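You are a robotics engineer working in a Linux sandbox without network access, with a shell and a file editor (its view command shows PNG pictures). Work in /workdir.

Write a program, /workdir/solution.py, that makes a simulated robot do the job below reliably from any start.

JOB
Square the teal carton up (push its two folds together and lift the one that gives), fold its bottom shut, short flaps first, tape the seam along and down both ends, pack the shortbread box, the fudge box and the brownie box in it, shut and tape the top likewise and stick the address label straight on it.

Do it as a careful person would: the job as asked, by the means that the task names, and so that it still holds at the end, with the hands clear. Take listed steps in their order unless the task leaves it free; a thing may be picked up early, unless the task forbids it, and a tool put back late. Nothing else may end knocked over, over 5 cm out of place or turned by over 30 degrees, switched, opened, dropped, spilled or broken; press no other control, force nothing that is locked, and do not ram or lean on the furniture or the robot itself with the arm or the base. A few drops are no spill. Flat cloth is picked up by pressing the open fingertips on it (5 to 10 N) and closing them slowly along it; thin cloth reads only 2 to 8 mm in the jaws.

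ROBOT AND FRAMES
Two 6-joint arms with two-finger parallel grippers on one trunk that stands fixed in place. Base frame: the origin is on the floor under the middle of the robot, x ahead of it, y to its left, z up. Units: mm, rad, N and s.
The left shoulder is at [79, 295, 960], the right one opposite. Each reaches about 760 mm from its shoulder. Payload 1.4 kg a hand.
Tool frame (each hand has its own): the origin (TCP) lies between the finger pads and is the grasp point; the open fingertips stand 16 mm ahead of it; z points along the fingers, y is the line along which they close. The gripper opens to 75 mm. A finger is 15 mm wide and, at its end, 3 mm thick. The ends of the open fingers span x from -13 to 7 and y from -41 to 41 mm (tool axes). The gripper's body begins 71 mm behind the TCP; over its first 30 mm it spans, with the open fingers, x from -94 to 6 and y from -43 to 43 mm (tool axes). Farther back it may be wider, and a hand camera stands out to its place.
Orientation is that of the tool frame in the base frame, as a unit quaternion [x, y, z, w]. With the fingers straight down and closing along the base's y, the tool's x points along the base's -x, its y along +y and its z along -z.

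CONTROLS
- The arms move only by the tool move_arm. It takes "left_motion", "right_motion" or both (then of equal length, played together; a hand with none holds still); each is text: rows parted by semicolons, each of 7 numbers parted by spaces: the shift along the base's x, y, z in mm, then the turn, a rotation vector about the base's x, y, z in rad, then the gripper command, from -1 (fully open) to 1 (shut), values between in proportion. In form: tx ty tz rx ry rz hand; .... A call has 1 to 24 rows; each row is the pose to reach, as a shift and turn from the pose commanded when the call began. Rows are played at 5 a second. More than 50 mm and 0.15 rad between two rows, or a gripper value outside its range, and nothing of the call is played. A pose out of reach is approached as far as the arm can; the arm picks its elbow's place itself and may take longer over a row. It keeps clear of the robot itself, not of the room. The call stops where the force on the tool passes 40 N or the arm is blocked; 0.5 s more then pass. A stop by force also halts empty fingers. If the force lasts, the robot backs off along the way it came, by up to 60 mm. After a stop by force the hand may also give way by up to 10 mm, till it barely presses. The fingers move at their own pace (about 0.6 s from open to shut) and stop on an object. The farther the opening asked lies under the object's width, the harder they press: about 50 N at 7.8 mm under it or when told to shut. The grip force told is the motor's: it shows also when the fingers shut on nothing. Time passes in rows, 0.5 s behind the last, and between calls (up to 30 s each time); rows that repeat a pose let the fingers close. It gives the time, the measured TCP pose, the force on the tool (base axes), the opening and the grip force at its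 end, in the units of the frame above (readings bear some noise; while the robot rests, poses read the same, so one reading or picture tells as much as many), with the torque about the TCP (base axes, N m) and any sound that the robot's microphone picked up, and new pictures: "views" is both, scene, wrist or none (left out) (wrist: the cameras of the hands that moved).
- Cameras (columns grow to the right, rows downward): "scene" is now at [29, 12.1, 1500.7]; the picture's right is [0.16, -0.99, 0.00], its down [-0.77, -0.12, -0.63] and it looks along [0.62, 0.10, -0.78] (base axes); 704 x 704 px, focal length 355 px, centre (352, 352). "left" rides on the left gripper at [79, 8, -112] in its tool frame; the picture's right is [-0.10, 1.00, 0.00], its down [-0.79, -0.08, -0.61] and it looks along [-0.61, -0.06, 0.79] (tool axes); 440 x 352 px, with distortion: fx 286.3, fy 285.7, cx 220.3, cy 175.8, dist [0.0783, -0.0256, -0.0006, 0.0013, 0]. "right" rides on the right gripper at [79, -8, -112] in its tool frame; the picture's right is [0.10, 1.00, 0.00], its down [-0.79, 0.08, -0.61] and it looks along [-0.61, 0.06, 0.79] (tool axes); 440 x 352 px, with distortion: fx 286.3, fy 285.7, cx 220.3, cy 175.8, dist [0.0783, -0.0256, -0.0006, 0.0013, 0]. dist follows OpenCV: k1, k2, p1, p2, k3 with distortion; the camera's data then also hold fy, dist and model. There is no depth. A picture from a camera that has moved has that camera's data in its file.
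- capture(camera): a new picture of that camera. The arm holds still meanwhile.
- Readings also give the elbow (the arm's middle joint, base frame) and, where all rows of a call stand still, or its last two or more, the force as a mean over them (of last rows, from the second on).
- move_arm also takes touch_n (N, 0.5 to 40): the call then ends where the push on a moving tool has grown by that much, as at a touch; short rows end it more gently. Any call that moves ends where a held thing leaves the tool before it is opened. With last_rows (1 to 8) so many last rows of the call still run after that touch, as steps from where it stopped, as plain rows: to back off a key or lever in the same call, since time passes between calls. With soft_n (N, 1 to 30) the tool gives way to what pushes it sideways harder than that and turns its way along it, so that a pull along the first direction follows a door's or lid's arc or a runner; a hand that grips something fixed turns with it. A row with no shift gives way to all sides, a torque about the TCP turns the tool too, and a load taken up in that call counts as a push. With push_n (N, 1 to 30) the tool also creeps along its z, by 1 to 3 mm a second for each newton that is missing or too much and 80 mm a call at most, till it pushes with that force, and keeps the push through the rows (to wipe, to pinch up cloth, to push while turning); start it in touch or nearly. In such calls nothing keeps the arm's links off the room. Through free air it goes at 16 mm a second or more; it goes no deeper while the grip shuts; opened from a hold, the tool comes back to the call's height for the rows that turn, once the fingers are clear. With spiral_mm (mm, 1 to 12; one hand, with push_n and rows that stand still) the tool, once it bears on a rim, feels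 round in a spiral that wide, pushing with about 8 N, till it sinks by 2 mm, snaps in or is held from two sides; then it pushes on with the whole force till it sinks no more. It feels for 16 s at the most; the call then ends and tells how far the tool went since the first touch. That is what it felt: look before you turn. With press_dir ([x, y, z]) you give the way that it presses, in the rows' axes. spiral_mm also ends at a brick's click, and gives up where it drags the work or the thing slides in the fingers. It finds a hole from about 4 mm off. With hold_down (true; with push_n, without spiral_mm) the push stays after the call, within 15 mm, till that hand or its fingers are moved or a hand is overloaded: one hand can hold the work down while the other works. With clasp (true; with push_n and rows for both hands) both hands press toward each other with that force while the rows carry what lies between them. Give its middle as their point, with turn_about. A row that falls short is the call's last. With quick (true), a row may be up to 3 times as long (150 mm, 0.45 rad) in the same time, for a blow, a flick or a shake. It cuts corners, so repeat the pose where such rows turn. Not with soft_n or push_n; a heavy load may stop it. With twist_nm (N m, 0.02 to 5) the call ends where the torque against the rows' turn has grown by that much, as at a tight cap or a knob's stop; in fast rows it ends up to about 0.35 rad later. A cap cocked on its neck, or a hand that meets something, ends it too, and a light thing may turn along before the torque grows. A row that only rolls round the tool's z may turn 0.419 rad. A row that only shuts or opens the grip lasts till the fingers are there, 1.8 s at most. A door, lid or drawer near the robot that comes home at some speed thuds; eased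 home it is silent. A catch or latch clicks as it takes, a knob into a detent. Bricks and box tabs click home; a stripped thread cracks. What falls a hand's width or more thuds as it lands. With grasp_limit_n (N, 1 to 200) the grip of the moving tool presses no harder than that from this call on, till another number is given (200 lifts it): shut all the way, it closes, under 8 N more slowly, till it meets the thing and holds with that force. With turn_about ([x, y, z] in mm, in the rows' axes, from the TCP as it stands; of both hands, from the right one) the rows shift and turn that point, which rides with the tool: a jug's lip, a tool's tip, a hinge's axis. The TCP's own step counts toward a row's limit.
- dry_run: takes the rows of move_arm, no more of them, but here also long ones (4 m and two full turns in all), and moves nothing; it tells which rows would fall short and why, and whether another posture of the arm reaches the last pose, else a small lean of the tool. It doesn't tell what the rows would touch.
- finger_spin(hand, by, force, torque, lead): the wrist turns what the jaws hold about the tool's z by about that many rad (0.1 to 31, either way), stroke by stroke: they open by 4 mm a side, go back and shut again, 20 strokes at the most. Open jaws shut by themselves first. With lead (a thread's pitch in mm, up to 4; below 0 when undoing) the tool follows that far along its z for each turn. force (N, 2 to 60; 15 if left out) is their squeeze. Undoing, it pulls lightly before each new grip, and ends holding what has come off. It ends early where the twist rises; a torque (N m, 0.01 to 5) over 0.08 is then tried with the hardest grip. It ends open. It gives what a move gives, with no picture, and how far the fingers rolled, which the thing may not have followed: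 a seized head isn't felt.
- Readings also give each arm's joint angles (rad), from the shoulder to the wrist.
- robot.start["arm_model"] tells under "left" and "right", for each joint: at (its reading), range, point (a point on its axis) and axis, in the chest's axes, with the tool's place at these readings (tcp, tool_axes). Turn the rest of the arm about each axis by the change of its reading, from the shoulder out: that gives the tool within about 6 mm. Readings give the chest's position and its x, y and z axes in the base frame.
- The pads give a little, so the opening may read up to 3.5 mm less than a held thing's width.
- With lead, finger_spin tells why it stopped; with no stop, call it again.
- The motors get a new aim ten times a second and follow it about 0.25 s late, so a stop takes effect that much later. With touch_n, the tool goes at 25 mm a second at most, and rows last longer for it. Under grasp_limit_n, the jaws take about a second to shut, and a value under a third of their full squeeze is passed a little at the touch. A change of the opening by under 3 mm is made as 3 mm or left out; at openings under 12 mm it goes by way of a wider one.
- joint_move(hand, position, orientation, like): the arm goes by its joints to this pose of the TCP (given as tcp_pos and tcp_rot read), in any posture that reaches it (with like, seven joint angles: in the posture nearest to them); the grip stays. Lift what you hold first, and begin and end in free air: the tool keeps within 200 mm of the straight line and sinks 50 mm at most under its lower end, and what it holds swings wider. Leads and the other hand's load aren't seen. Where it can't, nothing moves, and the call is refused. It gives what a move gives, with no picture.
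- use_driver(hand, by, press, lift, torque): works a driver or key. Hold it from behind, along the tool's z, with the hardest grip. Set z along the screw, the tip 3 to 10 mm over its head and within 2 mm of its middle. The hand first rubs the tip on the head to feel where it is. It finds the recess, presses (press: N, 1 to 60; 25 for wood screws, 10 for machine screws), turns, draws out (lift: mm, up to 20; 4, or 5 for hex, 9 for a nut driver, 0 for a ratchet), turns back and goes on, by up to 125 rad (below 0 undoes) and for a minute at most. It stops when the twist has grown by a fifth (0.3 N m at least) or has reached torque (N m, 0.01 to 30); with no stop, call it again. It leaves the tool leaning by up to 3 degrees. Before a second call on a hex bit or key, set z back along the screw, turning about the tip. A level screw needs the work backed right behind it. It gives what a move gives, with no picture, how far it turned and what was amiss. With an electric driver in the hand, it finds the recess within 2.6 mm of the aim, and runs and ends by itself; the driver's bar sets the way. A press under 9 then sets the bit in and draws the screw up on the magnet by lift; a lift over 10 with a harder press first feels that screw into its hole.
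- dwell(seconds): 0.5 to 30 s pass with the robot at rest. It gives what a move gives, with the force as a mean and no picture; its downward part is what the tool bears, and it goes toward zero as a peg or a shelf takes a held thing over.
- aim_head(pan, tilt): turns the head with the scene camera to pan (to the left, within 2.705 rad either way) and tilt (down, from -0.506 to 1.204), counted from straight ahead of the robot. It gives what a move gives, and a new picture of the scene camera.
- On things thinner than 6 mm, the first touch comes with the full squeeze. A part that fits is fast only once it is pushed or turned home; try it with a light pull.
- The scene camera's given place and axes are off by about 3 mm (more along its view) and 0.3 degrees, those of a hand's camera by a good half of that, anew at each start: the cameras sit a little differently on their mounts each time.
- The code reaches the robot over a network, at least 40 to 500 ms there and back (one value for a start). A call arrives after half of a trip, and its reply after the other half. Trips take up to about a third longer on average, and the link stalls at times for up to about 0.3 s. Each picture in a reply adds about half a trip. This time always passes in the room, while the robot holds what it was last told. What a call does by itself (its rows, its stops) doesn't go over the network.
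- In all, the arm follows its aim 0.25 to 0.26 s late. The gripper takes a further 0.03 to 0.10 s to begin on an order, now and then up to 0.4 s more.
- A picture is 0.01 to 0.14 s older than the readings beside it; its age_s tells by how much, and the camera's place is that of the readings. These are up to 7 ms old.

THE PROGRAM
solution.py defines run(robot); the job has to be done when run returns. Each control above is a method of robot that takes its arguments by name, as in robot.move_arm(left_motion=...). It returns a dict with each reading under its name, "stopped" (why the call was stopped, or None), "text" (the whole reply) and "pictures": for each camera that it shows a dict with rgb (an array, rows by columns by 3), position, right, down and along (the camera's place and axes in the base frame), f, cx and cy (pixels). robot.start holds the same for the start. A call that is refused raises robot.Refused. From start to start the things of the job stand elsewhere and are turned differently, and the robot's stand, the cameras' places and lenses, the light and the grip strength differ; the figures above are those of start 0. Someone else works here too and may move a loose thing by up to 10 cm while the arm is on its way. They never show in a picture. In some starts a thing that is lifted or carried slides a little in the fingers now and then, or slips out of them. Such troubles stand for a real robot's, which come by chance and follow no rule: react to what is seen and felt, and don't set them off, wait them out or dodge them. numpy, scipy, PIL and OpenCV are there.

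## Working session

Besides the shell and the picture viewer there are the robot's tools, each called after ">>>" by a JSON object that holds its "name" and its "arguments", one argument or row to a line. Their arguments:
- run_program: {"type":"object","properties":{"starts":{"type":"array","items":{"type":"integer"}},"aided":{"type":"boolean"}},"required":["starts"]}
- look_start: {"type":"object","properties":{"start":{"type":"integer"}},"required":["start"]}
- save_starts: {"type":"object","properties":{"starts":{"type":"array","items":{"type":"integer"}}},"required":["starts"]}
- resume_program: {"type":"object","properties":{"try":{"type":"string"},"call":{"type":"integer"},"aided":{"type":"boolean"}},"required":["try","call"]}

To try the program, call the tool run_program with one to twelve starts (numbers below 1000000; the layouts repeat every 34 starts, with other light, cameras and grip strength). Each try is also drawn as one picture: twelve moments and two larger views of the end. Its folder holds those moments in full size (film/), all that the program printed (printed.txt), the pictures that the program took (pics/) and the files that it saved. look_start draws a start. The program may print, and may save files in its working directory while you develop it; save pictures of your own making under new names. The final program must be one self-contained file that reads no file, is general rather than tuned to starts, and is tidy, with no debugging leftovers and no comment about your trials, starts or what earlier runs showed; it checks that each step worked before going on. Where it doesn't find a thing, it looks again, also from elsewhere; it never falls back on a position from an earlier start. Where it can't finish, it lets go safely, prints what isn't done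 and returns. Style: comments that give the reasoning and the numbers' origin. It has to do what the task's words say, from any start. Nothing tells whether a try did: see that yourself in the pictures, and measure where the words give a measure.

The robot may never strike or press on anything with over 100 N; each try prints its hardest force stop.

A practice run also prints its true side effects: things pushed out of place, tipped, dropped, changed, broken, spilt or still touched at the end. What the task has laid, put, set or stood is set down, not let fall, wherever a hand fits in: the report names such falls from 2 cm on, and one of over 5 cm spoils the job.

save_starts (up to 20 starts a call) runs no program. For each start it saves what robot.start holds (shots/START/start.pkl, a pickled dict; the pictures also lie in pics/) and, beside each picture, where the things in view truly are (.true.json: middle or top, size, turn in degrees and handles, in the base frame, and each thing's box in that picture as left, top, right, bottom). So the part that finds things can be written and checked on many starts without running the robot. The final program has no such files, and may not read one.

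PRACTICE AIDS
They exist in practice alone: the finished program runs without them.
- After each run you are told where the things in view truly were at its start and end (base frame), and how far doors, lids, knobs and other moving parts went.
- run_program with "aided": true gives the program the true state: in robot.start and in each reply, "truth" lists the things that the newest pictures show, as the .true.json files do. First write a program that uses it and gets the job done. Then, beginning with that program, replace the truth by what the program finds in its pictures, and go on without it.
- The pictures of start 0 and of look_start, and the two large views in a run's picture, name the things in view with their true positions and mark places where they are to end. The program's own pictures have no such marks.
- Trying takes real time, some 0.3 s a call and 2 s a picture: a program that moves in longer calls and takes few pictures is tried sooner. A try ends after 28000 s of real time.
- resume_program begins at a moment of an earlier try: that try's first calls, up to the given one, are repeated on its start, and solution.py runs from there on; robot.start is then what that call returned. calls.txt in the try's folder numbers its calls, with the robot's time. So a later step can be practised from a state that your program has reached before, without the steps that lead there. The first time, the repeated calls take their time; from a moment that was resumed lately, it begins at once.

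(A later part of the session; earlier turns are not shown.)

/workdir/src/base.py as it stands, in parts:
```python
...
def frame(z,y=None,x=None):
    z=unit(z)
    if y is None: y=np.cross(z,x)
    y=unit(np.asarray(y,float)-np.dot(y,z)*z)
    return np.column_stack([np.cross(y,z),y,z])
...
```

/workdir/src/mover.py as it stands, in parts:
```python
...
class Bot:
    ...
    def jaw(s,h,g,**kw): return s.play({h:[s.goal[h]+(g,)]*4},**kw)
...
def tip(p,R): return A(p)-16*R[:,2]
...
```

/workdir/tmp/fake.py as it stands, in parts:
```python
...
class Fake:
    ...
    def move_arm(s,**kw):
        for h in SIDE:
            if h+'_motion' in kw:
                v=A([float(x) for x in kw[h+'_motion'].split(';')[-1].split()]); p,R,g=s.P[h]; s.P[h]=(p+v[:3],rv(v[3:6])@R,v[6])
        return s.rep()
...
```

```bash
mkdir -p /workdir/v2; cd /workdir/v2; cat > a_geo.py <<'E'
"""Make up, pack, tape and label the teal carton with two arms.

Units are mm, rad, N and s in the robot's base frame. A hand's pose is the
point midway between its fingertips together with its tool axes.
"""
import time

import cv2
import numpy as np
from scipy.optimize import least_squares
from scipy.spatial.distance import cdist
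from scipy.spatial.transform import Rotation

X, Y, Z = np.eye(3)
ZERO = np.zeros(3)
rad = np.radians
HANDS = ('left', 'right')
SIDE = {'left': 1, 'right': -1}
TABLE = 740.0  # height of the table top


class Trouble(Exception):
    """A step did not come out as it should."""


# ---------------------------------------------------------------- geometry

def vec(*v):
    return np.array(v if len(v) > 1 else v[0], float)


def norm(v):
    return np.linalg.norm(v, axis=-1)


def unit(v):
    return np.asarray(v, float) / norm(v)[..., None]


def cross(u, v):
    return vec(u[1] * v[2] - u[2] * v[1], u[2] * v[0] - u[0] * v[2], u[0] * v[1] - u[1] * v[0])


def wrap(angle, period=2 * np.pi):
    return (angle + period / 2) % period - period / 2


def spin(axis, angle):
    """Rotation matrices about the x (0), y (1) or z (2) axis; angle may be an array."""
    R = np.zeros(np.shape(angle) + (3, 3))
    i, j = (axis + 1) % 3, (axis + 2) % 3
    R[..., axis, axis] = 1
    R[..., i, i] = R[..., j, j] = np.cos(angle)
    R[..., j, i] = np.sin(angle)
    R[..., i, j] = -np.sin(angle)
    return R


def from_vector(v):
    return Rotation.from_rotvec(v).as_matrix()


def to_vector(R):
    return Rotation.from_matrix(R).as_rotvec()


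def axes(z, x=None, y=None):
    """Axes with the given z, and x or y as near as may be to the given one."""
    z = unit(z)
    y = unit(cross(z, x) if y is None else y - (y @ z) * z)
    return np.column_stack([cross(y, z), y, z])


def heading(azimuth, dip=0.0):
    return vec(np.cos(azimuth) * np.cos(dip), np.sin(azimuth) * np.cos(dip), -np.sin(dip))


def azimuth(v):
    return np.arctan2(v[1], v[0])


class Block:
    """A box in space: middle, axes (columns) and full size."""

    def __init__(self, middle, R, size):
        self.middle, self.R, self.size = vec(middle), R, vec(size)

    def distance(self, points):
        d = abs((points - self.middle) @ self.R) - self.size / 2
        return norm(np.maximum(d, 0)) + np.minimum(d.max(-1), 0)

    def at(self, *local):
        return self.middle + self.R @ vec(local)

    def corners(self):
        signs = vec([[i, j, k] for i in (-1, 1) for j in (-1, 1) for k in (-1, 1)])
        return self.middle + (signs * self.size / 2) @ self.R.T

    def placed(self, origin, R):
        return Block(origin + R @ self.middle, R @ self.R, self.size)


# -------------------------------------------------------------- kinematics
# Link lengths and ranges are those of robot.start["arm_model"]. The six angles
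# used here are shoulder yaw, shoulder pitch, elbow, wrist pitch, wrist yaw, roll.

RANGE = vec([[-2.58, 3.01], [-1.535, 2.059], [0.035, 3.054], [-1.535, 1.535], [-1.535, 1.535], [-2.059, 2.059]])
UPPER, FORE = 264.0, np.hypot(245, 60)
TOOL = vec([[0, 0, 1], [0, 1, 0], [-1, 0, 0]])  # tool axes in the last link's
TIP = vec(44, 0, 182.3)  # fingertips from the wrist, in tool axes
AHEAD = 16.0  # fingertips ahead of the TCP


def shoulder(hand):
    return vec(60, 300 * SIDE[hand], 960)


def links(hand, q):
    """Origin and axes of the upper arm, forearm, pitch link and tool for joint angles q."""
    q = np.asarray(q)
    R = spin(2, q[..., 0])
    top = shoulder(hand) + 20 * R[..., 0]
    R1 = R @ spin(1, q[..., 1])
    elbow = top + UPPER * R1[..., 2]
    R2 = R1 @ spin(1, q[..., 2] - np.pi / 2)
    pitch = elbow + R2 @ vec(245, 0, 60)
    R3 = R2 @ spin(1, q[..., 3])
    wrist = pitch + 74 * R3[..., 0]
    T = R3 @ spin(2, q[..., 4]) @ spin(0, q[..., 5]) @ TOOL
    return (top, R1), (elbow, R2), (pitch, R3), (wrist + T @ TIP, T)


def forward(hand, q):
    return links(hand, q)[3]


def inverse(hand, p, R):
    """Joint angles for poses, and how far (rad) each pose keeps from the nearest limit."""
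    w = p - R @ TIP - shoulder(hand)
    yaw = np.arctan2(w[..., 1], w[..., 0])
    M = spin(2, -yaw) @ R
    wrist_yaw = np.arcsin(np.clip(M[..., 1, 2], -1, 1))
    pitch = np.arctan2(-M[..., 2, 2], M[..., 0, 2])
    out = np.hypot(w[..., 0], w[..., 1]) - 20 - 74 * np.cos(pitch)
    up = w[..., 2] + 74 * np.sin(pitch)
    d = np.maximum(np.hypot(out, up), 1)
    lift = np.arctan2(out, up) - np.arccos(np.clip((UPPER ** 2 + d * d - FORE ** 2) / (2 * UPPER * d), -1, 1))
    slope = np.arctan2(UPPER * np.cos(lift) - up, out - UPPER * np.sin(lift)) + np.arctan2(60, 245)
    M = spin(2, -wrist_yaw) @ spin(1, -pitch) @ M
    roll = np.arctan2(M[..., 2, 1], M[..., 1, 1])
    q = np.stack([yaw, lift, wrap(slope - lift) + np.pi / 2, wrap(pitch - slope), wrist_yaw, roll], -1)
    room = np.minimum(q - RANGE[:, 0], RANGE[:, 1] - q).min(-1)
    return q, np.minimum(room, (UPPER + FORE - 2 - d) / 60)


def jacobian(hand, q):
    """Fingertip motion (m, rad) for each radian of each joint."""
    (top, R1), (elbow, _), (pitch, R3), (tip, T) = links(hand, q)
    wrist = tip - T @ TIP
    axis = np.stack([Z + 0 * tip] + [R1[..., 1]] * 3 + [R3[..., 2], T[..., 2]], -2)
    through = np.stack([shoulder(hand) + 0 * tip, top, elbow, pitch, wrist, wrist], -2)
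    return np.concatenate([np.cross(axis, (tip[..., None, :] - through) / 1000), axis], -1)


def hand_shape():
    """Balls that cover the shut hand (tool axes, from the fingertips): x, y, z, radius, jaw."""
    balls = []
    # The finger is a wedge: upright on the camera's side, sloping on the other, thickening upward.
    for back, x0 in ((0, -8), (10, -15), (22, -25), (38, -40), (58, -62), (70, -92)):
        for x in np.linspace(x0, 6, 2 + int((6 - x0) / 25)):
            balls += [(x, s * (3 + back * 0.29), -back, 0, s) for s in (-1, 1)]
    balls += [(x, y, -86, 12, 0) for x in np.linspace(-87, -3, 6) for y in (-34, -12, 12, 34) if x in (-87, -3) or abs(y) > 30]
    balls += [(-44, 0, z, 32, 0) for z in (-120, -150, -182)]
    balls += [(x, 0, -132, 8, 0) for x in (0, 20, 40, 60)] + [(85, y, -134, 17, 0) for y in (-8, 8)]  # camera
    return vec(balls)


HAND_BALLS = hand_shape()
FORE_BALLS = vec([[245, 0, 60, 50], [185, 0, 60, 42], [125, 0, 55, 42], [65, 0, 40, 48], [0, 0, 10, 58]])
PITCH_BALLS = vec([[81, 0, 72, 33], [51, 0, 70, 32], [74, 0, 45, 32], [66, 0, 2, 33], [24, 0, 30, 33]])
RADII = np.r_[HAND_BALLS[:, 3], FORE_BALLS[:, 3], PITCH_BALLS[:, 3]]
# How far each ball lies from the fingertips: the first centimetres are meant to touch the work.
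BEHIND = np.r_[-HAND_BALLS[:, 2], np.full(10, 200.0)]


def arm_balls(hand, q, width):
    """Centres of the balls that cover hand, wrist and forearm, for rows of joint angles."""
    _, (elbow, R2), (pitch, R3), (tip, T) = links(hand, q)
    local = HAND_BALLS[:, :3] + np.multiply.outer(np.multiply.outer(width / 2, HAND_BALLS[:, 4]), Y)
    parts = (tip, T, local), (elbow, R2, FORE_BALLS[:, :3]), (pitch, R3, PITCH_BALLS[:, :3])
    return np.concatenate([p[:, None] + b @ R.transpose(0, 2, 1) for p, R, b in parts], 1)


def arm_gap(left, right):
    return min((cdist(a, b) - RADII - RADII[:, None]).min() for a, b in zip(left, right))
E
cat > b_arms.py <<'E'


# ------------------------------------------------------------------ motion
# The joints are springs with dry friction. Both were measured from the readings:
# a row is commanded beyond its aim by the friction's lag and by the deflection
# that makes the wanted force, so forces need no sensor.

STIFFNESS = vec(80, 80, 80, 10, 10, 10)  # N m / rad
LAG = vec(4.5, 13, 10, 11, 9, 8) / 1000  # rad


class Key:
    """A pose to pass, the jaws' opening there, and the force (N) and torque (N m) to exert."""

    def __init__(self, p, R, width=0.0, force=ZERO, torque=ZERO):
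        self.p, self.R, self.width = vec(p), R, float(width)
        self.force, self.torque = vec(force), vec(torque)

    def but(self, shift=ZERO, **changes):
        return Key(**{**vars(self), 'p': self.p + shift, **changes})

    def towards(self, other, part):
        mix = {k: v + (getattr(other, k) - v) * part for k, v in vars(self).items() if k != 'R'}
        return Key(R=from_vector(to_vector(other.R @ self.R.T) * part) @ self.R, **mix)


def solve(hand, keys):
    """Joint angles at the keys, those to command for the keys' forces, and the room left to the limits."""
    q, room = inverse(hand, vec([k.p for k in keys]), vec([k.R for k in keys]))
    load = vec([np.concatenate([k.force, k.torque]) for k in keys])
    if not load.any():
        return q, q, room
    aim = q + (jacobian(hand, q) @ load[..., None])[..., 0] / STIFFNESS
    # The elbow must not be commanded through the stretched posture, at 0.24 rad.
    limit = np.minimum(np.minimum(aim - RANGE[:, 0], RANGE[:, 1] - aim).min(-1), aim[:, 2] - 0.35)
    return q, aim, np.minimum(room, limit)


class Arms:
    """Both arms, moved in true poses: the readings are corrected by the joints' zero errors."""

    def __init__(self, robot):
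        self.robot = robot
        self.reading = dict(robot.start)
        self.zero = {h: np.zeros(6) for h in HANDS}
        self.bias = {h: np.zeros(6) for h in HANDS}
        self.commanded, self.goal, self.drift = {}, {}, {}
        for hand in HANDS:
            self.restart(hand, self.opening(hand))

    def restart(self, hand, width):
        """Take the measured pose as the commanded one, as the robot does after a stop."""
        R = Rotation.from_quat(self.reading[hand + '_tcp_rot']).as_matrix()
        self.commanded[hand] = vec(self.reading[hand + '_tcp_pos']), R
        self.goal[hand] = Key(*self.pose(hand), width)
        self.drift[hand] = np.zeros(6)

    def note(self, reply):
        self.reading.update(reply)
        return reply

    def read_joints(self, hand):
        j, s = self.reading[hand + '_joint angles'], SIDE[hand]
        return vec(-s * j[0], j[1], j[3], j[4], s * (j[5] - np.pi / 2), -s * j[6])

    def joints(self, hand):
        return self.read_joints(hand) + self.zero[hand]

    def pose(self, hand):
        return forward(hand, self.joints(hand))

    def opening(self, hand):
        return self.reading[hand + '_grip_width']

    def wait(self, seconds):
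        self.note(self.robot.dwell(seconds=seconds))

    def rows(self, hand, keys):
        """TCP poses to command for the keys, and which way each joint's friction then acts."""
        q, aim, room = solve(hand, [self.goal[hand]] + keys)
        if room[1:].min() < min(room[0], 0) - 0.02:
            raise Trouble('a pose is out of the %s arm\'s reach' % hand)
        drift = [self.drift[hand]]
        for change in np.diff(q, axis=0):
            drift.append(np.clip(drift[-1] + change / 0.003, -1, 1))
        aim = aim[1:] - self.zero[hand] + self.bias[hand] + vec(drift[1:]) * LAG
        p, R = forward(hand, np.clip(aim, RANGE[:, 0] + 0.01, RANGE[:, 1] - 0.01))
        return p - AHEAD * R[..., 2], R, drift[1:]

    def move(self, step=35.0, options=None, **paths):
        """Take one or both hands through their keys, in step with each other, at most step mm a row."""
        paths = {h: [p] if isinstance(p, Key) else list(p) for h, p in paths.items()}
        count = max(map(len, paths.values()))
        paths = {h: [self.goal[h]] + p + p[-1:] * (count - len(p)) for h, p in paths.items()}
        pieces = np.ones(count)
        for keys in paths.values():
            for i, (a, b) in enumerate(zip(keys, keys[1:])):
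                pieces[i] = max(pieces[i], norm(b.p - a.p) / step, norm(to_vector(b.R @ a.R.T)) * 300 / step,
                                norm(b.force - a.force) / 2.5, abs(b.width - a.width) / 20)
        paths = {h: [a.towards(b, (j + 1) / n) for a, b, n in zip(keys, keys[1:], np.ceil(pieces - 1e-6))
                     for j in range(int(n))] for h, keys in paths.items()}
        rows = {h: list(zip(*self.rows(h, keys), keys)) for h, keys in paths.items()}
        self.keep_within_limits(rows)
        for first in range(0, len(next(iter(rows.values()))), 24):
            self.play({h: r[first:first + 24] for h, r in rows.items()}, options or {})

    def keep_within_limits(self, rows):
        """Halve the rows that would pass move_arm's 50 mm or 0.15 rad."""
        i = 0
        while i < len(next(iter(rows.values()))):
            before = {h: r[i - 1][:2] if i else self.commanded[h] for h, r in rows.items()}
            steps = {h: (r[i][0] - before[h][0], to_vector(r[i][1] @ before[h][1].T)) for h, r in rows.items()}
            if all(norm(shift) < 49 and norm(turn) < 0.148 for shift, turn in steps.values()):
                i += 1
                continue
            for h, (shift, turn) in steps.items():
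                rows[h].insert(i, (before[h][0] + shift / 2, from_vector(turn / 2) @ before[h][1]) + rows[h][i][2:])

    def play(self, rows, options):
        motion = {}
        for hand, part in rows.items():
            p0, R0 = self.commanded[hand]
            lines = [(*(p - p0), *to_vector(R @ R0.T), np.clip(1 - k.width / 37.5, -1, 1)) for p, R, _, k in part]
            motion[hand + '_motion'] = ';'.join(' '.join('%.4f' % v for v in line) for line in lines)
        reply = self.note(self.robot.move_arm(**motion, **options))
        why = reply['stopped'] or ('out of reach' in reply['text'] and 'a row fell short')
        for hand, part in rows.items():
            p, R, self.drift[hand], self.goal[hand] = part[-1]
            self.commanded[hand] = p, R
            if why:
                self.restart(hand, part[-1][3].width)
        if why:
            raise Trouble(why)

    def jaws(self, hand, width, **options):
        """Open or shut one hand where it is, and give the fingers time to arrive."""
        self.move(options=options, **{hand: [self.goal[hand].but(width=width)] * 3})

    def settle(self, *hands):
        """In free air, take out what the joints still miss of their goal."""
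        for hand in hands:
            miss = solve(hand, [self.goal[hand]])[0][0] - self.joints(hand)
            self.bias[hand] = np.clip(self.bias[hand] + 0.7 * miss, -0.03, 0.03)


# ---------------------------------------------------------------- planning

COLUMN = Block((0, 0, 900), np.eye(3), (130, 130, 1800))  # the robot's own trunk


def clearance(balls, blocks, spare=0.0):
    """Least gap between the arm and the blocks, sparing the first mm of the fingers."""
    keep = BEHIND >= spare
    return min([(b.distance(balls[..., keep, :]) - RADII[keep]).min() for b in blocks], default=99.0)


def rate(paths, blocks, work=None, spare=20.0, table=True):
    """Margins (mm) of hands' paths: to joint limits (100 mm a rad), things, the work and each other.

    work(i) gives the blocks that are being handled, as they stand at key i.
    """
    margins, aimed = [], []
    for hand, keys in paths.items():
        q, aim, room = solve(hand, keys)
        width = vec([k.width for k in keys])
        balls = arm_balls(hand, q, width)
        margins += [100 * room.min(), clearance(balls, blocks + [COLUMN])]
        if table:
            margins.append((balls[..., 2] - RADII - TABLE)[:, BEHIND >= spare].min() + 10)
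        if work:
            margins.append(min(clearance(b, work(i), spare) for i, b in enumerate(balls)) + 10)
        # The robot keeps its arms apart by their commanded poses, not by the true ones.
        aimed.append((balls, balls if aim is q else arm_balls(hand, aim, width)))
    if len(aimed) == 2:
        margins.append(min(arm_gap(a, b) for a, b in zip(*aimed)) - 15)
    return vec(margins)


def merit(margins):
    """A soft minimum, so that every narrow margin counts and none beyond some 40 mm does."""
    return -8 * np.logaddexp.reduce(-np.append(margins, 45) / 8)


def best(margins_of, first, low, high, rounds=250):
    """The numbers within bounds that give the widest margins, by a random climb from a first guess."""
    rng = np.random.default_rng(0)
    low, high = vec(low), vec(high)
    x = np.clip(vec(first), low, high)
    top = merit(margins_of(x))
    for i in range(rounds):
        if top > 33:
            break
        width = (high - low) * 0.35 * 0.15 ** (i / rounds) * (rng.random(len(x)) < max(0.4, 1.5 / len(x)))
        trial = np.clip(x + width * rng.standard_normal(len(x)), low, high)
        value = merit(margins_of(trial)) if width.any() else top
        if value > top:
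            x, top = trial, value
    return x, margins_of(x).min()
E
cat > c_things.py <<'E'


# ------------------------------------------------------------------ things

LONG, SHORT, CARD, FLAP = 210.0, 150.0, 3.5, 75.0  # the carton's inside, its card and its flaps
RIM = {'long': 50.5, 'short': 47.0}  # the flaps' creases, from the middle of the walls
WALLS = ('front', 'left', 'back', 'right')
BOTTOM, TOP = -1, 1


class Carton:
    """The carton as twelve panels.

    Its own axes are x along the front wall, y toward its top and z toward the back wall; the origin
    is the middle of the front wall's inner face. shear is the angle between front and left wall (near
    zero when flat), flaps[end, wall] how far a flap is folded in. It rests on the table after so many
    quarter turns about x: lying, bottom up, lying on its back wall, upright.
    """

    def __init__(self, x, y, yaw, turns=0, shear=rad(2), flaps=None):
        self.x, self.y, self.yaw, self.turns, self.shear = x, y, yaw, turns, shear
        self.flaps = dict(flaps or {(end, wall): 0.0 for end in (BOTTOM, TOP) for wall in WALLS})

    def but(self, **changes):
        return Carton(**{**vars(self), **changes})

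    @property
    def R(self):
        return spin(2, self.yaw) @ spin(0, -self.turns * np.pi / 2)

    @property
    def origin(self):
        height = (CARD, RIM['long'] + FLAP, CARD + SHORT * np.sin(self.shear), RIM['long'] + CARD / 2)[self.turns]
        return vec(self.x, self.y, TABLE + height)

    @property
    def rise(self):
        """From the front wall to the back wall, in the carton's own axes."""
        return SHORT * vec(np.cos(self.shear), 0, np.sin(self.shear))

    @property
    def middle(self):
        return self.at(*self.rise / 2)

    def at(self, *local):
        return self.origin + self.R @ vec(local)

    def moved_to(self, middle):
        x, y = vec(self.x, self.y) + middle[:2] - self.middle[:2]
        return self.but(x=x, y=y)

    def own_panels(self):
        up = self.rise / SHORT
        side = cross(up, Y)
        walls = {'front': (ZERO, -Z), 'back': (self.rise, Z),
                 'left': (self.rise / 2 - LONG / 2 * X, side), 'right': (self.rise / 2 + LONG / 2 * X, -side)}
        panels = {}
        for wall, (inner, out) in walls.items():
            width, rim = (LONG, RIM['long']) if wall in ('front', 'back') else (SHORT, RIM['short'])
            middle = inner + out * CARD / 2
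            panels[wall] = Block(middle, axes(out, y=Y), (width, 2 * rim, CARD))
            for end in (BOTTOM, TOP):
                c, s = np.cos(self.flaps[end, wall]), np.sin(self.flaps[end, wall])
                along = end * c * Y - s * out
                R = axes(c * out + end * s * Y, y=along)
                panels[end, wall] = Block(middle + end * rim * Y + along * FLAP / 2, R, (width - 4, FLAP, CARD))
        return panels

    def panels(self):
        origin, R = self.origin, self.R
        return {name: b.placed(origin, R) for name, b in self.own_panels().items()}

    def blocks(self):
        return list(self.panels().values())
E
cat > /tmp/t.py <<'E'
G={};exec(''.join(open('/workdir/v2/'+f).read() for f in('a_geo.py','b_arms.py','c_things.py')),G);globals().update(G)
O={};exec(open('/workdir/src/base.py').read()+open('/workdir/src/mover.py').read(),O)
q=np.array([[.3,.5,1.7,.4,.3,-.8],[-.5,.9,2.3,-1,-.6,1.5]])
p,R=forward('left',q);print(inverse('left',p,R)[0]-q); P,RR,_=O['fk']('left',q[1]);print(P+16*RR[:,2]-p[1],abs(jacobian('left',q)[1].T-O['jac']('left',q[1],p[1])).max(),len(RADII))
c=Carton(492,-54,rad(-93),0,rad(73.2)); print({k:b.middle.round() for k,b in c.panels().items()})
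E
python3 /tmp/t.py
```

```text
[[ 0.  0.  0. -0. -0.  0.]
 [ 0. -0.  0.  0. -0.  0.]]
[0. 0. 0.] 2.220446049250313e-16 73
{'front': array([492., -54., 742.]), (-1, 'front'): array([404., -49., 742.]), (1, 'front'): array([580., -59., 742.]), 'back': array([490., -97., 889.]), (-1, 'back'): array([402., -93., 889.]), (1, 'back'): array([ 578., -102.,  889.]), 'left': array([496.,  31., 816.]), (-1, 'left'): array([412.,  35., 816.]), (1, 'left'): array([581.,  26., 816.]), 'right': array([ 485., -182.,  815.]), (-1, 'right'): array([ 401., -178.,  815.]), (1, 'right'): array([ 570., -187.,  815.])}
```

```bash
cd /workdir/v2; cat >> b_arms.py <<'E'


def route(hand, start, goal, blocks, held=None, other=None):
    """Joint angles along a clear way from one key to another, or None.

    held are balls (tool axes: x, y, z, radius) of what the hand carries, other the balls of the other arm.
    """
    (q0, q1), _, _ = solve(hand, [start, goal])
    radii = RADII if held is None else np.r_[RADII, held[:, 3]]

    def gaps(q):
        balls = arm_balls(hand, q, np.full(len(q), max(start.width, goal.width)))
        if held is not None:
            p, R = forward(hand, q)
            balls = np.concatenate([balls, p[:, None] + held[:, :3] @ R.transpose(0, 2, 1)], 1)
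        d = [balls[..., 2] - TABLE] + [b.distance(balls) for b in blocks + [COLUMN]]
        if other is not None:
            d.append((cdist(balls.reshape(-1, 3), other) - RADII).min(1).reshape(len(q), -1) - 15)
        return (np.min(d, 0) - radii).min(1), balls

    def through(vias):
        stops = [q0] + vias + [q1]
        counts = [2 + int(abs((b - a) * (550, 550, 400, 300, 250, 200)).max() / 25) for a, b in zip(stops, stops[1:])]
        q = np.vstack([q0] + [np.linspace(a, b, n)[1:] for a, b, n in zip(stops, stops[1:], counts)])
        gap, balls = gaps(q)
        gone = np.r_[0, np.cumsum(norm(np.diff(balls, axis=0)).max(1))]
        # Near its two ends the way may be as narrow as they are.
        needed = np.minimum(30, np.minimum(gap[0] + 0.15 * gone, gap[-1] + 0.15 * (gone[-1] - gone)) - 3)
        return (gap - needed).min(), q, gone

    def near(key, shift):
        q, room = inverse(hand, key.p + shift, key.R)
        return [q] if room > 0.03 else []

    rng = np.random.default_rng(1)
    tries = [[]] + [near(start, h * Z) + near(goal, h * Z) for h in (60, 130)]
    tries += [near(start, -h * start.R[:, 2]) + near(goal, -h * goal.R[:, 2]) for h in (50, 100)]
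    found = None
    for i in range(160):
        if i < len(tries):
            vias = tries[i]
        else:
            ends = [near(k, rng.normal(0, 35, 3) + rng.uniform(0, 90) * Z - rng.uniform(0, 70) * k.R[:, 2]) for k in (start, goal)]
            middle = (q0 + q1) / 2 + rng.normal(0, 0.25, 6) - rng.uniform(0, 0.6) * vec(0, 1, 0, 0, 0, 0)
            middle = np.clip(middle, RANGE[:, 0] + 0.1, RANGE[:, 1] - 0.1)
            middle[2] = max(middle[2], 0.6)
            vias = ends[0] + [middle] * (rng.random() < 0.6) + ends[1]
        way = through(vias)
        if found is None or way[0] > found[0]:
            found = way
        if found[0] >= 0:
            break
    return found[1:] if found[0] > -12 else None


def travel(arms, blocks, held=None, step=42.0, **goals):
    """Take hands through free air to their goals: together where they keep apart, else one by one."""
    held = held or {}

    def balls(hand, key):
        return arm_balls(hand, solve(hand, [key])[0], vec([key.width]))[0]

    def keys(hand, way, count=None):
        q, gone = way
        count = count or 1 + int(gone[-1] / step)
        parts = np.arange(1, count + 1) / count
        p, R = forward(hand, np.column_stack([np.interp(parts * gone[-1], gone, j) for j in q.T]))
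        return [arms.goal[hand].towards(goals[hand], f).but(p=a, R=b) for f, a, b in zip(parts, p, R)]

    if len(goals) == 2:
        ways = {h: route(h, arms.goal[h], goals[h], blocks, held.get(h)) for h in HANDS}
        if all(ways.values()) and not held:
            count = 1 + int(max(w[1][-1] for w in ways.values()) / step)
            paths = {h: keys(h, ways[h], count) for h in HANDS}
            gap = [arm_gap(*([balls(h, paths[h][i])] for h in HANDS)) for i in range(count)]
            if min(gap) > min(40, gap[0] - 3, gap[-1] - 3):
                return arms.move(step=49, **paths)
    for order in (list(goals), list(goals)[::-1])[:len(goals)]:
        now, ways = dict(arms.goal), {}
        for hand in order:
            other = HANDS[hand == 'left']
            ways[hand] = route(hand, now[hand], goals[hand], blocks, held.get(hand), balls(other, now[other]))
            now[hand] = goals[hand]
        if all(ways.values()) and (len(goals) == 1 or arm_gap([balls(order[0], goals[order[0]])], [balls(order[1], arms.goal[order[1]])]) > 15):
            for hand in order:
                arms.move(step=49, **{hand: keys(hand, ways[hand])})
            return None
    raise Trouble('no clear way for the arm')
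E
cat > e_steps.py <<'E'


# ------------------------------------------------------------ squaring up

def flap_hand(c, dip, skew=0.0):
    """The right hand pointing along the back wall's bottom flap when that is raised by dip."""
    along = c.R @ vec(0, np.cos(dip), -np.sin(dip))
    return axes(along * np.cos(skew) - c.R[:, 0] * np.sin(skew), x=c.R[:, 0])


def lower_finger(p, R, width, force=ZERO):
    """The key that puts the tip of the lower finger at p."""
    return Key(p + R[:, 1] * np.sign(R[2, 1]) * width / 2, R, width, force)


GRIP_X = -15.0  # where the back wall's flap is held, from its middle; flat, only a shorter flap lies under it there


def crease(c):
    return c.at(*(c.rise + (GRIP_X, -RIM['long'], CARD / 2)))


def raised(c, dip):
    """Unit vectors out along the back wall's bottom flap, and off its outer face."""
    return c.R @ vec(0, -np.cos(dip), np.sin(dip)), c.R @ vec(0, np.sin(dip), np.cos(dip))


def pick_flap_keys(c, v):
    """The left hand holds the flat carton down; the right drags the upper flap's edge up and takes it."""
    turn, dip, lift, skew = v
    ahead = c.R[:, 1]
    z = heading(azimuth(ahead) + turn, dip)
    hold = Key(c.at(0, 40, CARD), axes(z, y=cross(Z, z)), 75)
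    edge = crease(c) - FLAP * ahead
    edge[2] = TABLE + 3
    steep = flap_hand(c, rad(75))
    right = [lower_finger(edge - 20 * ahead + 60 * Z, steep, 75), lower_finger(edge - 20 * ahead, steep, 75),
             lower_finger(edge, steep, 75), lower_finger(edge, steep, 75, 6 * ahead)]
    for part in np.linspace(0.07, 1, 8):
        out, off = raised(c, lift * part)
        R = flap_hand(c, rad(75) + (lift - rad(75)) * part, skew * part)
        right.append(lower_finger(crease(c) + FLAP * out + 6 * R[:, 2], R, 75, (6 - 4 * part) * ahead + 3 * off))
    right += [lower_finger(crease(c) + d * out, R, width, 2 * off) for d, width in ((55, 75), (18, 75), (18, 0))]
    pressed = hold.but(force=-15 * Z)
    return {'left': [hold.but(60 * Z), hold] + [pressed] * (len(right) - 2), 'right': right}


def swing_stages(c, v):
    """The carton as the left fold is pushed toward the right one and that rises."""
    return [c.but(x=c.x + shift[0], y=c.y + shift[1], shear=shear) for shear in rad(np.arange(4, 105, 10))
            for shift in [c.R @ vec(v[5], v[6], 0) * np.clip(shear / rad(80) - 0.3, 0, 1)]]


def swing_keys(c, v):
    turn, dip0, dip1, lift, skew = v[:5]
    left, right = [], []
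    for now in swing_stages(c, v):
        wall = c.R @ now.rise / SHORT
        push = 4 * cross(c.R[:, 1], wall)
        z = heading(azimuth(c.R[:, 1]) + turn, dip0 + (dip1 - dip0) * min(1, now.shear / rad(80)))
        left.append(Key(now.at(-LONG / 2, -20, 0) + 28 * wall - 5 * unit(push), axes(z, x=cross(z, Z)), 0, push))
        p = crease(now) + 18 * raised(c, lift)[0]
        right.append(Key(p, flap_hand(c, lift, skew), 0, -push, cross(left[-1].p - p, -push) / 1000))
    return {'left': left, 'right': right}


def overbend_stages(c, shear):
    """Past the square, the carton sinks to the left; from 125 degrees on its front wall slides to the right."""
    stages = [c.but(shear=s) for s in np.linspace(c.shear, shear, 6)]
    slide = [SHORT * max(0, np.cos(rad(125)) - np.cos(s.shear)) for s in stages]
    return [s.but(x=s.x + d * c.R[0, 0], y=s.y + d * c.R[1, 0]) for s, d in zip(stages, slide)]


def overbend_keys(c, shear, lift, skew):
    keys = []
    for now in overbend_stages(c, shear):
        p = crease(now) + 18 * raised(c, lift)[0]
        force = -3 * Z - c.R[:, 0] * (now.shear < rad(125))
        keys.append(Key(p, flap_hand(c, lift, skew), 0, force, cross(now.at(-40, -RIM['long'], 0) - p, force) / 1000))
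    return keys


def with_flap(c, dip):
    return c.but(flaps={**c.flaps, (BOTTOM, 'back'): -dip})


def plan_square(c, things):
    pick, m1 = best(lambda v: rate(pick_flap_keys(c, v), things, table=False),
                    rad([-70, 55, 50, 0]), rad([-100, 35, 45, -30]), rad([-30, 80, 65, 30]))

    def margins(v):
        stages = swing_stages(c, v)
        keys = {h: k[::2] for h, k in swing_keys(c, v).items()}
        bent = overbend_stages(stages[-1], rad(152))
        walls = np.vstack([s.panels()[name].corners() for s in bent[1::2] for name in ('left', (TOP, 'left'), (BOTTOM, 'left'))])
        return np.r_[rate(keys, things, lambda i: [stages[2 * i].panels()[n] for n in ('left', (BOTTOM, 'left'), (BOTTOM, 'front'))], 35),
                     rate({'right': overbend_keys(stages[-1], rad(152), *v[3:5])[1::2]}, things),
                     min(b.distance(walls).min() for b in things), v[5] - 25, 50 - abs(v[6]) / 2]
    swing, m2 = best(margins, [*rad([-70, 70, 42, 35, 0]), 70, 0], [*rad([-100, 45, 30, 25, -35]), 0, 0], [*rad([-40, 85, 70, 60, 35]), 100, 40])
    return pick, swing, m1, m2


# ---------------------------------------------------------------- rolling

def roll_stages(c, to):
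    """Middle and axes of the carton through a quarter turn, lifted just enough for its corners."""
    own = np.vstack([b.corners() for b in c.own_panels().values()]) - c.rise / 2
    stages = []
    for part, lift in zip((0, 0, 0.2, 0.4, 0.6, 0.8, 1, 1), (0, 15, 18, 18, 18, 18, 15, 0)):
        R = spin(2, c.yaw + (to.yaw - c.yaw) * part) @ spin(0, -(c.turns + part) * np.pi / 2)
        middle = c.middle + (to.middle - c.middle) * part
        if lift:
            middle[2] = max(middle[2], TABLE - (own @ R[2]).min()) + lift
        stages.append((part, middle, R))
    return stages


CLASP = 6.0  # N; the carton weighs 1 N


def roll_keys(c, stages, v):
    """Each hand bears on a short wall with both fingertips, leaning the way its camera stands out."""
    paths = {}
    for hand, (start, lean0, lean1) in zip(HANDS, (v[:3], v[3:6])):
        tail = spin(0, c.turns * np.pi / 2) @ vec(0, -np.cos(start), np.sin(start))
        spot = spin(0, c.turns * np.pi / 2) @ vec(-SIDE[hand] * (LONG / 2 + CARD), v[6], v[7])
        keys = []
        for part, middle, R in stages:
            inward, lean = SIDE[hand] * R[:, 0], lean0 + (lean1 - lean0) * part
            T = axes(inward * np.cos(lean) - R @ tail * np.sin(lean), x=R @ tail)
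            keys.append(Key(middle + R @ spot - 6 * T[:, 0], T, 48, CLASP * inward))
        ends = [[k.but(-gap * unit(k.force), force=ZERO) for gap in (22, 0)] for k in (keys[0], keys[-1])]
        paths[hand] = ends[0] + keys + ends[1][::-1]
    return paths


def plan_roll(c, to, things, rounds=250):
    stages = roll_stages(c, to)
    own = [b.placed(-c.rise / 2, np.eye(3)) for name, b in c.own_panels().items() if 'left' in name or 'right' in name]
    some = [0, 2, 5, 7, 8, 11]
    work = [[b.placed(*stages[min(max(i - 2, 0), 7)][1:]) for b in own] for i in some]

    def margins(v):
        keys = {h: [k[i] for i in some] for h, k in roll_keys(c, stages, v).items()}
        return rate(keys, things, work.__getitem__, 30)
    reach = (15, 30) if c.turns != 1 else (30, 15)
    v, margin = best(margins, [*rad([10, 50, 45] * 2), 0, 10], [*rad([-25, 25, 25] * 2), -reach[0], -reach[1]],
                     [*rad([40, 60, 60] * 2), *reach], rounds)
    return roll_keys(c, stages, v), margin, v
E
cat > ../tmp/lib2.py <<'E'
import pickle,numpy as np,glob,time
np.set_printoptions(precision=2,suppress=True,linewidth=170)
exec(''.join(open(f).read() for f in sorted(glob.glob('/workdir/v2/[a-h]_*.py'))))
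LAY=pickle.load(open('/workdir/tmp/layouts.pkl','rb'))
I=lambda v: ','.join('%d'%round(x) for x in np.ravel(v))
def layout(n):
    T=LAY[n]; t=T.get('teal carton')
    if t: c=np.array(t['centre'][:2]); yaw=t['yaw']
    else:
        k=[k for k in T if k.startswith('teal carton') and 'axis' in T[k] and 'flap' in k and ('front' in k or 'back' in k or 'left' in k)]
        t=T[k[0]]; ax=np.array(t['axis'][:2]); ax=ax if ax[1]<0 else -ax; yaw=np.degrees(np.arctan2(ax[1],ax[0])); a=ax/np.linalg.norm(ax); U=np.array([-a[1],a[0]])
        c=np.array(t['centre'][:2])-a*{'front':0,'back':150,'left':-30}[k[0].split()[2]]-U*(1 if 'top' in k[0] else -1)*(85 if 'left' in k[0] else 89)
    C=Carton(*c,rad(yaw)); B={}
    for k in('shortbread box','fudge box','brownie box'): t=T[k]; B[k]=Block(t['centre'],spin(2,rad(t['yaw'])),t['size'])
    t=T['address label']; R=spin(2,rad(t['yaw'])); B['feeder']=Block(vec(*t['centre'][:2],777)+R@vec(0,38,0),R,(120,118,75))
    g=T.get('red tape gun',{'centre':list(C.at(373,29,0)[:2])+[769],'yaw':yaw+95}); R=spin(2,rad(g['yaw'])); c=vec(g['centre'])
    B['roll']=Block(c+R@vec(28,12,0),R,(110,110,58)); B['handle']=Block(c+R@vec(-94,-17,0),R,(120,22,32)); B['nose']=Block(c+R@vec(110,-30,0),R,(90,60,58))
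    B['leaflet']=Block((max(C.x+314,B['brownie box'].middle[0]+110),C.y-25,873),np.eye(3),(60,400,266))
    return C,B
E
cat > /tmp/t.py <<'E'
exec(open('/workdir/tmp/lib2.py').read())
for n in (24,11,23,5,22,3,29,30,33,8):
    c,B=layout(n); t=time.time(); th=list(B.values())
    pick,sw,m1,m2=plan_square(c,th)
    o='%2d %s pick %s m%d swing %s %s m%d t%.0f'%(n,I([c.x,c.y,np.degrees(c.yaw)]),I(np.degrees(pick)),m1,I(np.degrees(sw[:5])),I(sw[5:]),m2,time.time()-t)
    s=c.but(shear=rad(90)).moved_to(c.at(40,0,0)); t=time.time()
    for k in range(3):
        to=s.but(turns=k+1).moved_to(s.middle); _,m,v=plan_roll(s,to,th,150); s=to; o+=' | %s m%d'%(I(np.degrees(v[:6])),m)
    print(o,'t%.0f'%(time.time()-t))
E
python3 /tmp/t.py
```

```text
24 475,-55,-90 pick -87,35,64,26 m41 swing -78,84,30,60,10 52,0 m27 t6 | 33,41,41,15,55,49 m5 | 9,30,50,12,42,56 m10 | 19,27,48,12,39,40 m-3 t2
11 329,-72,-82 pick -56,35,65,11 m16 swing -90,82,40,60,-11 100,17 m22 t7 | 38,42,60,13,43,39 m-23 | 40,50,60,5,36,42 m-24 | 38,39,60,16,49,46 m-24 t2
23 522,-224,-97 pick -39,35,54,5 m-18 swing -48,59,30,60,8 100,0 m18 t7 | -9,25,41,-4,39,41 m-11 | -23,25,50,3,50,60 m1 | -6,26,31,3,46,54 m-19 t2
 5 470,-224,-59 pick -100,35,45,-3 m-28 swing -93,67,30,29,-15 63,36 m8 t7 | 40,25,25,-12,60,60 m-96 | 40,34,26,-15,59,60 m-101 | 40,26,32,-11,60,60 m-91 t2
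22 370,-179,-54 pick -100,35,53,-1 m-30 swing -100,85,30,60,-31 68,1 m11 t6 | 32,25,25,3,60,59 m-80 | 34,25,25,6,59,60 m-80 | 33,25,25,4,60,60 m-81 t2
 3 375,-205,-90 pick -48,54,46,-17 m1 swing -91,74,40,60,-18 100,0 m18 t6 | 40,60,60,5,48,43 m-28 | 40,60,60,10,39,43 m-30 | 40,60,60,6,54,55 m-28 t2
29 346,-96,-104 pick -52,52,48,-5 m22 swing -90,85,32,60,-1 100,0 m28 t7 | 21,28,29,40,43,42 m9 | 32,27,42,36,30,58 m19 | 26,30,43,27,27,60 m6 t2
30 482,-13,-62 pick -81,35,45,1 m35 swing -90,84,30,60,-9 100,0 m29 t7 | 40,60,60,-8,59,60 m-47 | 40,60,60,-18,52,53 m-43 | 40,60,60,-8,59,60 m-46 t2
33 398,-3,-84 pick -55,60,65,22 m26 swing -89,84,36,59,2 100,0 m10 t7 | 36,50,45,6,25,28 m-2 | 31,44,52,18,49,60 m6 | 31,34,59,17,47,58 m0 t2
 8 525,-155,-90 pick -30,38,53,3 m21 swing -71,62,42,60,16 100,0 m18 t7 | 18,54,46,-4,39,44 m-11 | -23,26,50,-2,35,51 m-1 | 14,47,50,0,47,47 m-9 t2
```

```bash
cd /workdir; cat > /tmp/t.py <<'E'
exec(open('/workdir/tmp/lib2.py').read())
import sys
from multiprocessing import Pool
def f(a):
    x,y,yaw=a; s=Carton(0,0,rad(yaw),0,rad(90)).moved_to(vec(x,y,0)); o='%d,%d,%d'%a
    for k in range(3):
        to=s.but(turns=k+1).moved_to(s.middle); K,m,v=plan_roll(s,to,[],500)
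        st=roll_stages(s,to); r=[solve(h,K[h]) for h in HANDS]; w=[]
        for q,aim,room in r:
            i=room.argmin(); d=np.minimum(aim[i]-RANGE[:,0],RANGE[:,1]-aim[i]); w.append('%d(k%d,j%d)'%(100*room.min(),i,d.argmin()))
        s=to; o+=' | %s m%d %s'%(I(np.degrees(v[:6])),m,' '.join(w))
    return o
for o in Pool(2).map(f,[(x,y,yaw) for x in(380,440,500) for y,yaw in((0,-90),(-100,-90),(-100,-103),(-200,-100),(-200,-115))]): print(o)
E
python3 /tmp/t.py
```

```text
380,0,-90 | 30,26,27,31,26,26 m37 37(k2,j3) 37(k11,j3) | 31,28,36,31,28,38 m39 40(k2,j3) 39(k11,j3) | 29,25,44,29,25,46 m23 24(k2,j3) 23(k2,j3)
380,-100,-90 | 36,38,55,18,41,43 m4 2(k6,j5) 25(k11,j3) | 34,51,58,18,43,50 m2 0(k6,j5) 37(k3,j2) | 33,42,60,16,37,47 m3 1(k6,j5) 24(k0,j4)
380,-100,-103 | 19,25,27,33,30,29 m33 36(k2,j3) 32(k3,j2) | 22,25,38,40,27,41 m30 35(k7,j5) 29(k3,j2) | 18,25,45,28,27,52 m25 25(k2,j3) 25(k0,j4)
380,-200,-100 | 8,28,58,14,46,49 m1 1(k7,j5) 19(k8,j3) | 12,28,60,20,49,54 m0 0(k8,j5) 34(k2,j4) | 8,25,59,18,30,55 m1 1(k8,j5) 11(k8,j3)
380,-200,-115 | 0,25,25,31,33,35 m27 30(k0,j3) 27(k0,j4) | 7,29,37,38,32,45 m30 37(k2,j3) 30(k2,j4) | 3,25,40,29,32,45 m23 25(k8,j3) 22(k3,j2)
440,0,-90 | 22,26,25,22,26,25 m37 37(k11,j3) 37(k0,j4) | 25,26,34,25,27,33 m38 38(k0,j4) 38(k11,j3) | 24,25,40,25,31,42 m22 26(k2,j3) 22(k8,j3)
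440,-100,-90 | 32,49,48,11,35,45 m8 8(k6,j5) 23(k11,j3) | 37,51,50,14,39,50 m8 7(k6,j5) 33(k11,j3) | 29,51,50,10,32,50 m8 7(k6,j5) 20(k8,j3)
440,-100,-103 | 9,25,26,26,28,27 m35 35(k11,j3) 35(k11,j3) | 10,25,34,26,30,41 m36 36(k2,j3) 38(k1,j3) | 11,25,37,27,25,41 m25 27(k8,j3) 25(k8,j3)
440,-200,-100 | 5,42,54,11,38,53 m8 8(k8,j5) 17(k8,j3) | 10,44,57,13,46,51 m7 7(k8,j5) 35(k8,j3) | 0,30,53,10,38,52 m8 8(k8,j5) 18(k0,j4)
440,-200,-115 | -18,25,47,28,37,34 m20 20(k11,j5) 29(k11,j3) | -13,25,51,26,36,54 m32 35(k0,j3) 40(k3,j2) | -18,25,44,22,28,48 m15 15(k0,j3) 24(k0,j4)
500,0,-90 | 13,25,25,13,25,25 m36 36(k0,j4) 36(k0,j4) | 14,26,35,13,25,36 m35 37(k2,j3) 35(k0,j4) | 11,25,47,12,25,44 m25 25(k2,j3) 27(k8,j3)
500,-100,-90 | 14,34,44,5,30,45 m11 11(k7,j5) 21(k11,j3) | 12,33,54,7,37,52 m12 12(k8,j5) 34(k0,j4) | 9,33,49,6,32,47 m11 11(k8,j5) 18(k8,j3)
500,-100,-103 | -4,25,40,26,41,25 m28 28(k0,j3) 31(k11,j3) | -4,25,45,20,29,48 m34 34(k0,j3) 40(k2,j3) | -1,25,43,25,31,42 m21 26(k2,j3) 25(k8,j3)
500,-200,-100 | -15,25,44,5,33,47 m14 14(k8,j5) 19(k0,j4) | -25,25,49,9,40,48 m16 16(k8,j5) 31(k1,j3) | -11,25,47,6,33,52 m14 14(k8,j5) 18(k8,j3)
500,-200,-115 | -19,26,60,29,40,26 m-13 -13(k0,j1) 22(k1,j3) | -24,25,59,26,29,35 m20 20(k0,j3) 36(k11,j3) | -18,25,60,26,32,32 m-14 -13(k8,j2) 21(k1,j3)
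```

```bash
cd /workdir; python3 - <<'E'
s=open('v2/b_arms.py').read()
s=s.replace("    return x, margins_of(x).min()","    return x, margins_of(x)")
open('v2/b_arms.py','w').write(s)
s=open('v2/e_steps.py').read()
s=s.replace("""    turn, dip, lift, skew = v
    ahead = c.R[:, 1]
    z = heading(azimuth(ahead) + turn, dip)
    hold = Key(c.at(0, 40, CARD), axes(z, y=cross(Z, z)), 75)""","""    turn, dip, lift, skew, x, y = v
    ahead = c.R[:, 1]
    z = heading(turn, dip)
    hold = Key(c.at(x, y, CARD), axes(z, y=cross(Z, z)), 75)""")
s=s.replace("""    pick, m1 = best(lambda v: rate(pick_flap_keys(c, v), things, table=False),
                    rad([-70, 55, 50, 0]), rad([-100, 35, 45, -30]), rad([-30, 80, 65, 30]))
""","""    pick, m1 = best(lambda v: np.r_[rate({h: k[::2] for h, k in pick_flap_keys(c, v).items()}, things, table=False), 40 + v[4] / 3],
                    [*rad([-65, 55, 50, 0]), 0, 30], [*rad([-100, 35, 45, -30]), -70, -10], [*rad([-20, 80, 60, 30]), 30, 40])
""")
s=s.replace("z = heading(azimuth(c.R[:, 1]) + turn, dip0","z = heading(turn, dip0")
s=s.replace("[*rad([-100, 45, 30, 25, -35]), 0, 0], [*rad([-40, 85, 70, 60, 35]), 100, 40])","[*rad([-100, 45, 30, 25, -35]), 0, 0], [*rad([-35, 85, 70, 50, 35]), 100, 40])")
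open('v2/e_steps.py','w').write(s)
E
cat > /tmp/t.py <<'E'
exec(open('/workdir/tmp/lib2.py').read())
from multiprocessing import Pool
def f(n):
    c,B=layout(n); t=time.time(); th=list(B.values())
    pick,sw,m1,m2=plan_square(c,th)
    return '%2d %s pick %s %s m %s swing %s %s m %s'%(n,I([c.x,c.y,np.degrees(c.yaw)]),I(np.degrees(pick[:4])),I(pick[4:]),I(m1),I(np.degrees(sw[:5])),I(sw[5:]),I(m2))
for o in Pool(2).map(f,(24,11,23,5,22,3,29,30,33,8,12,10)): print(o)
E
python3 /tmp/t.py
```

```text
24 475,-55,-90 pick -84,35,45,-8 -8,40 m 78,54,60,125,44,37 swing -77,82,30,50,0 52,0 m 66,42,41,27,55,97,60,56,64,98,74,110,27,27,50
11 329,-72,-82 pick -33,80,45,-24 -31,40 m 67,70,28,63,32,30 swing -84,73,39,50,-15 100,34 m 87,25,52,22,28,63,50,35,36,80,39,105,64,75,33
23 522,-224,-97 pick -76,35,50,14 -39,-2 m 36,27,46,130,47,27 swing -54,59,30,50,14 100,0 m 39,23,41,19,47,131,58,63,42,61,117,109,43,75,50
 5 470,-224,-59 pick -74,35,49,-2 -2,10 m 64,67,-29,150,51,39 swing -69,60,30,46,-27 65,1 m 72,40,41,22,6,171,30,15,28,30,140,90,41,40,50
22 370,-179,-54 pick -70,35,45,-4 7,33 m 103,53,-31,150,50,42 swing -63,85,30,50,-28 63,18 m 55,42,41,22,10,115,32,17,28,28,72,92,43,38,41
 3 375,-205,-90 pick -92,51,60,-20 -62,39 m 83,26,23,150,39,19 swing -99,71,37,50,-24 100,0 m 70,17,51,18,15,116,38,23,25,67,54,98,37,75,50
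29 346,-96,-104 pick -74,75,50,-6 -24,40 m 63,76,36,62,37,32 swing -100,83,33,50,-5 100,1 m 63,32,46,27,35,54,57,51,39,70,41,109,51,75,49
30 482,-13,-62 pick -100,35,45,-3 27,8 m 62,48,37,150,45,49 swing -62,83,30,50,-5 100,0 m 77,55,41,29,44,131,57,51,68,69,104,109,68,75,50
33 398,-3,-84 pick -54,64,47,-16 -24,40 m 112,43,65,77,35,32 swing -82,81,35,50,-2 100,0 m 71,30,50,25,47,71,59,55,65,93,48,110,11,75,50
 8 525,-155,-90 pick -76,55,52,-1 -67,-10 m 30,23,61,150,42,18 swing -72,62,42,50,15 100,0 m 40,20,47,18,50,129,57,63,45,69,150,108,37,75,50
12 494,-224,-87 pick -20,43,47,0 -48,3 m 46,32,33,150,29,24 swing -42,70,39,50,8 100,3 m 41,12,50,13,28,146,58,60,24,50,123,109,54,75,49
10 508,-172,-104 pick -36,53,47,-7 -54,-10 m 48,28,54,150,30,22 swing -84,53,38,50,0 100,0 m 18,9,42,21,48,150,60,56,43,96,98,110,48,75,50
```

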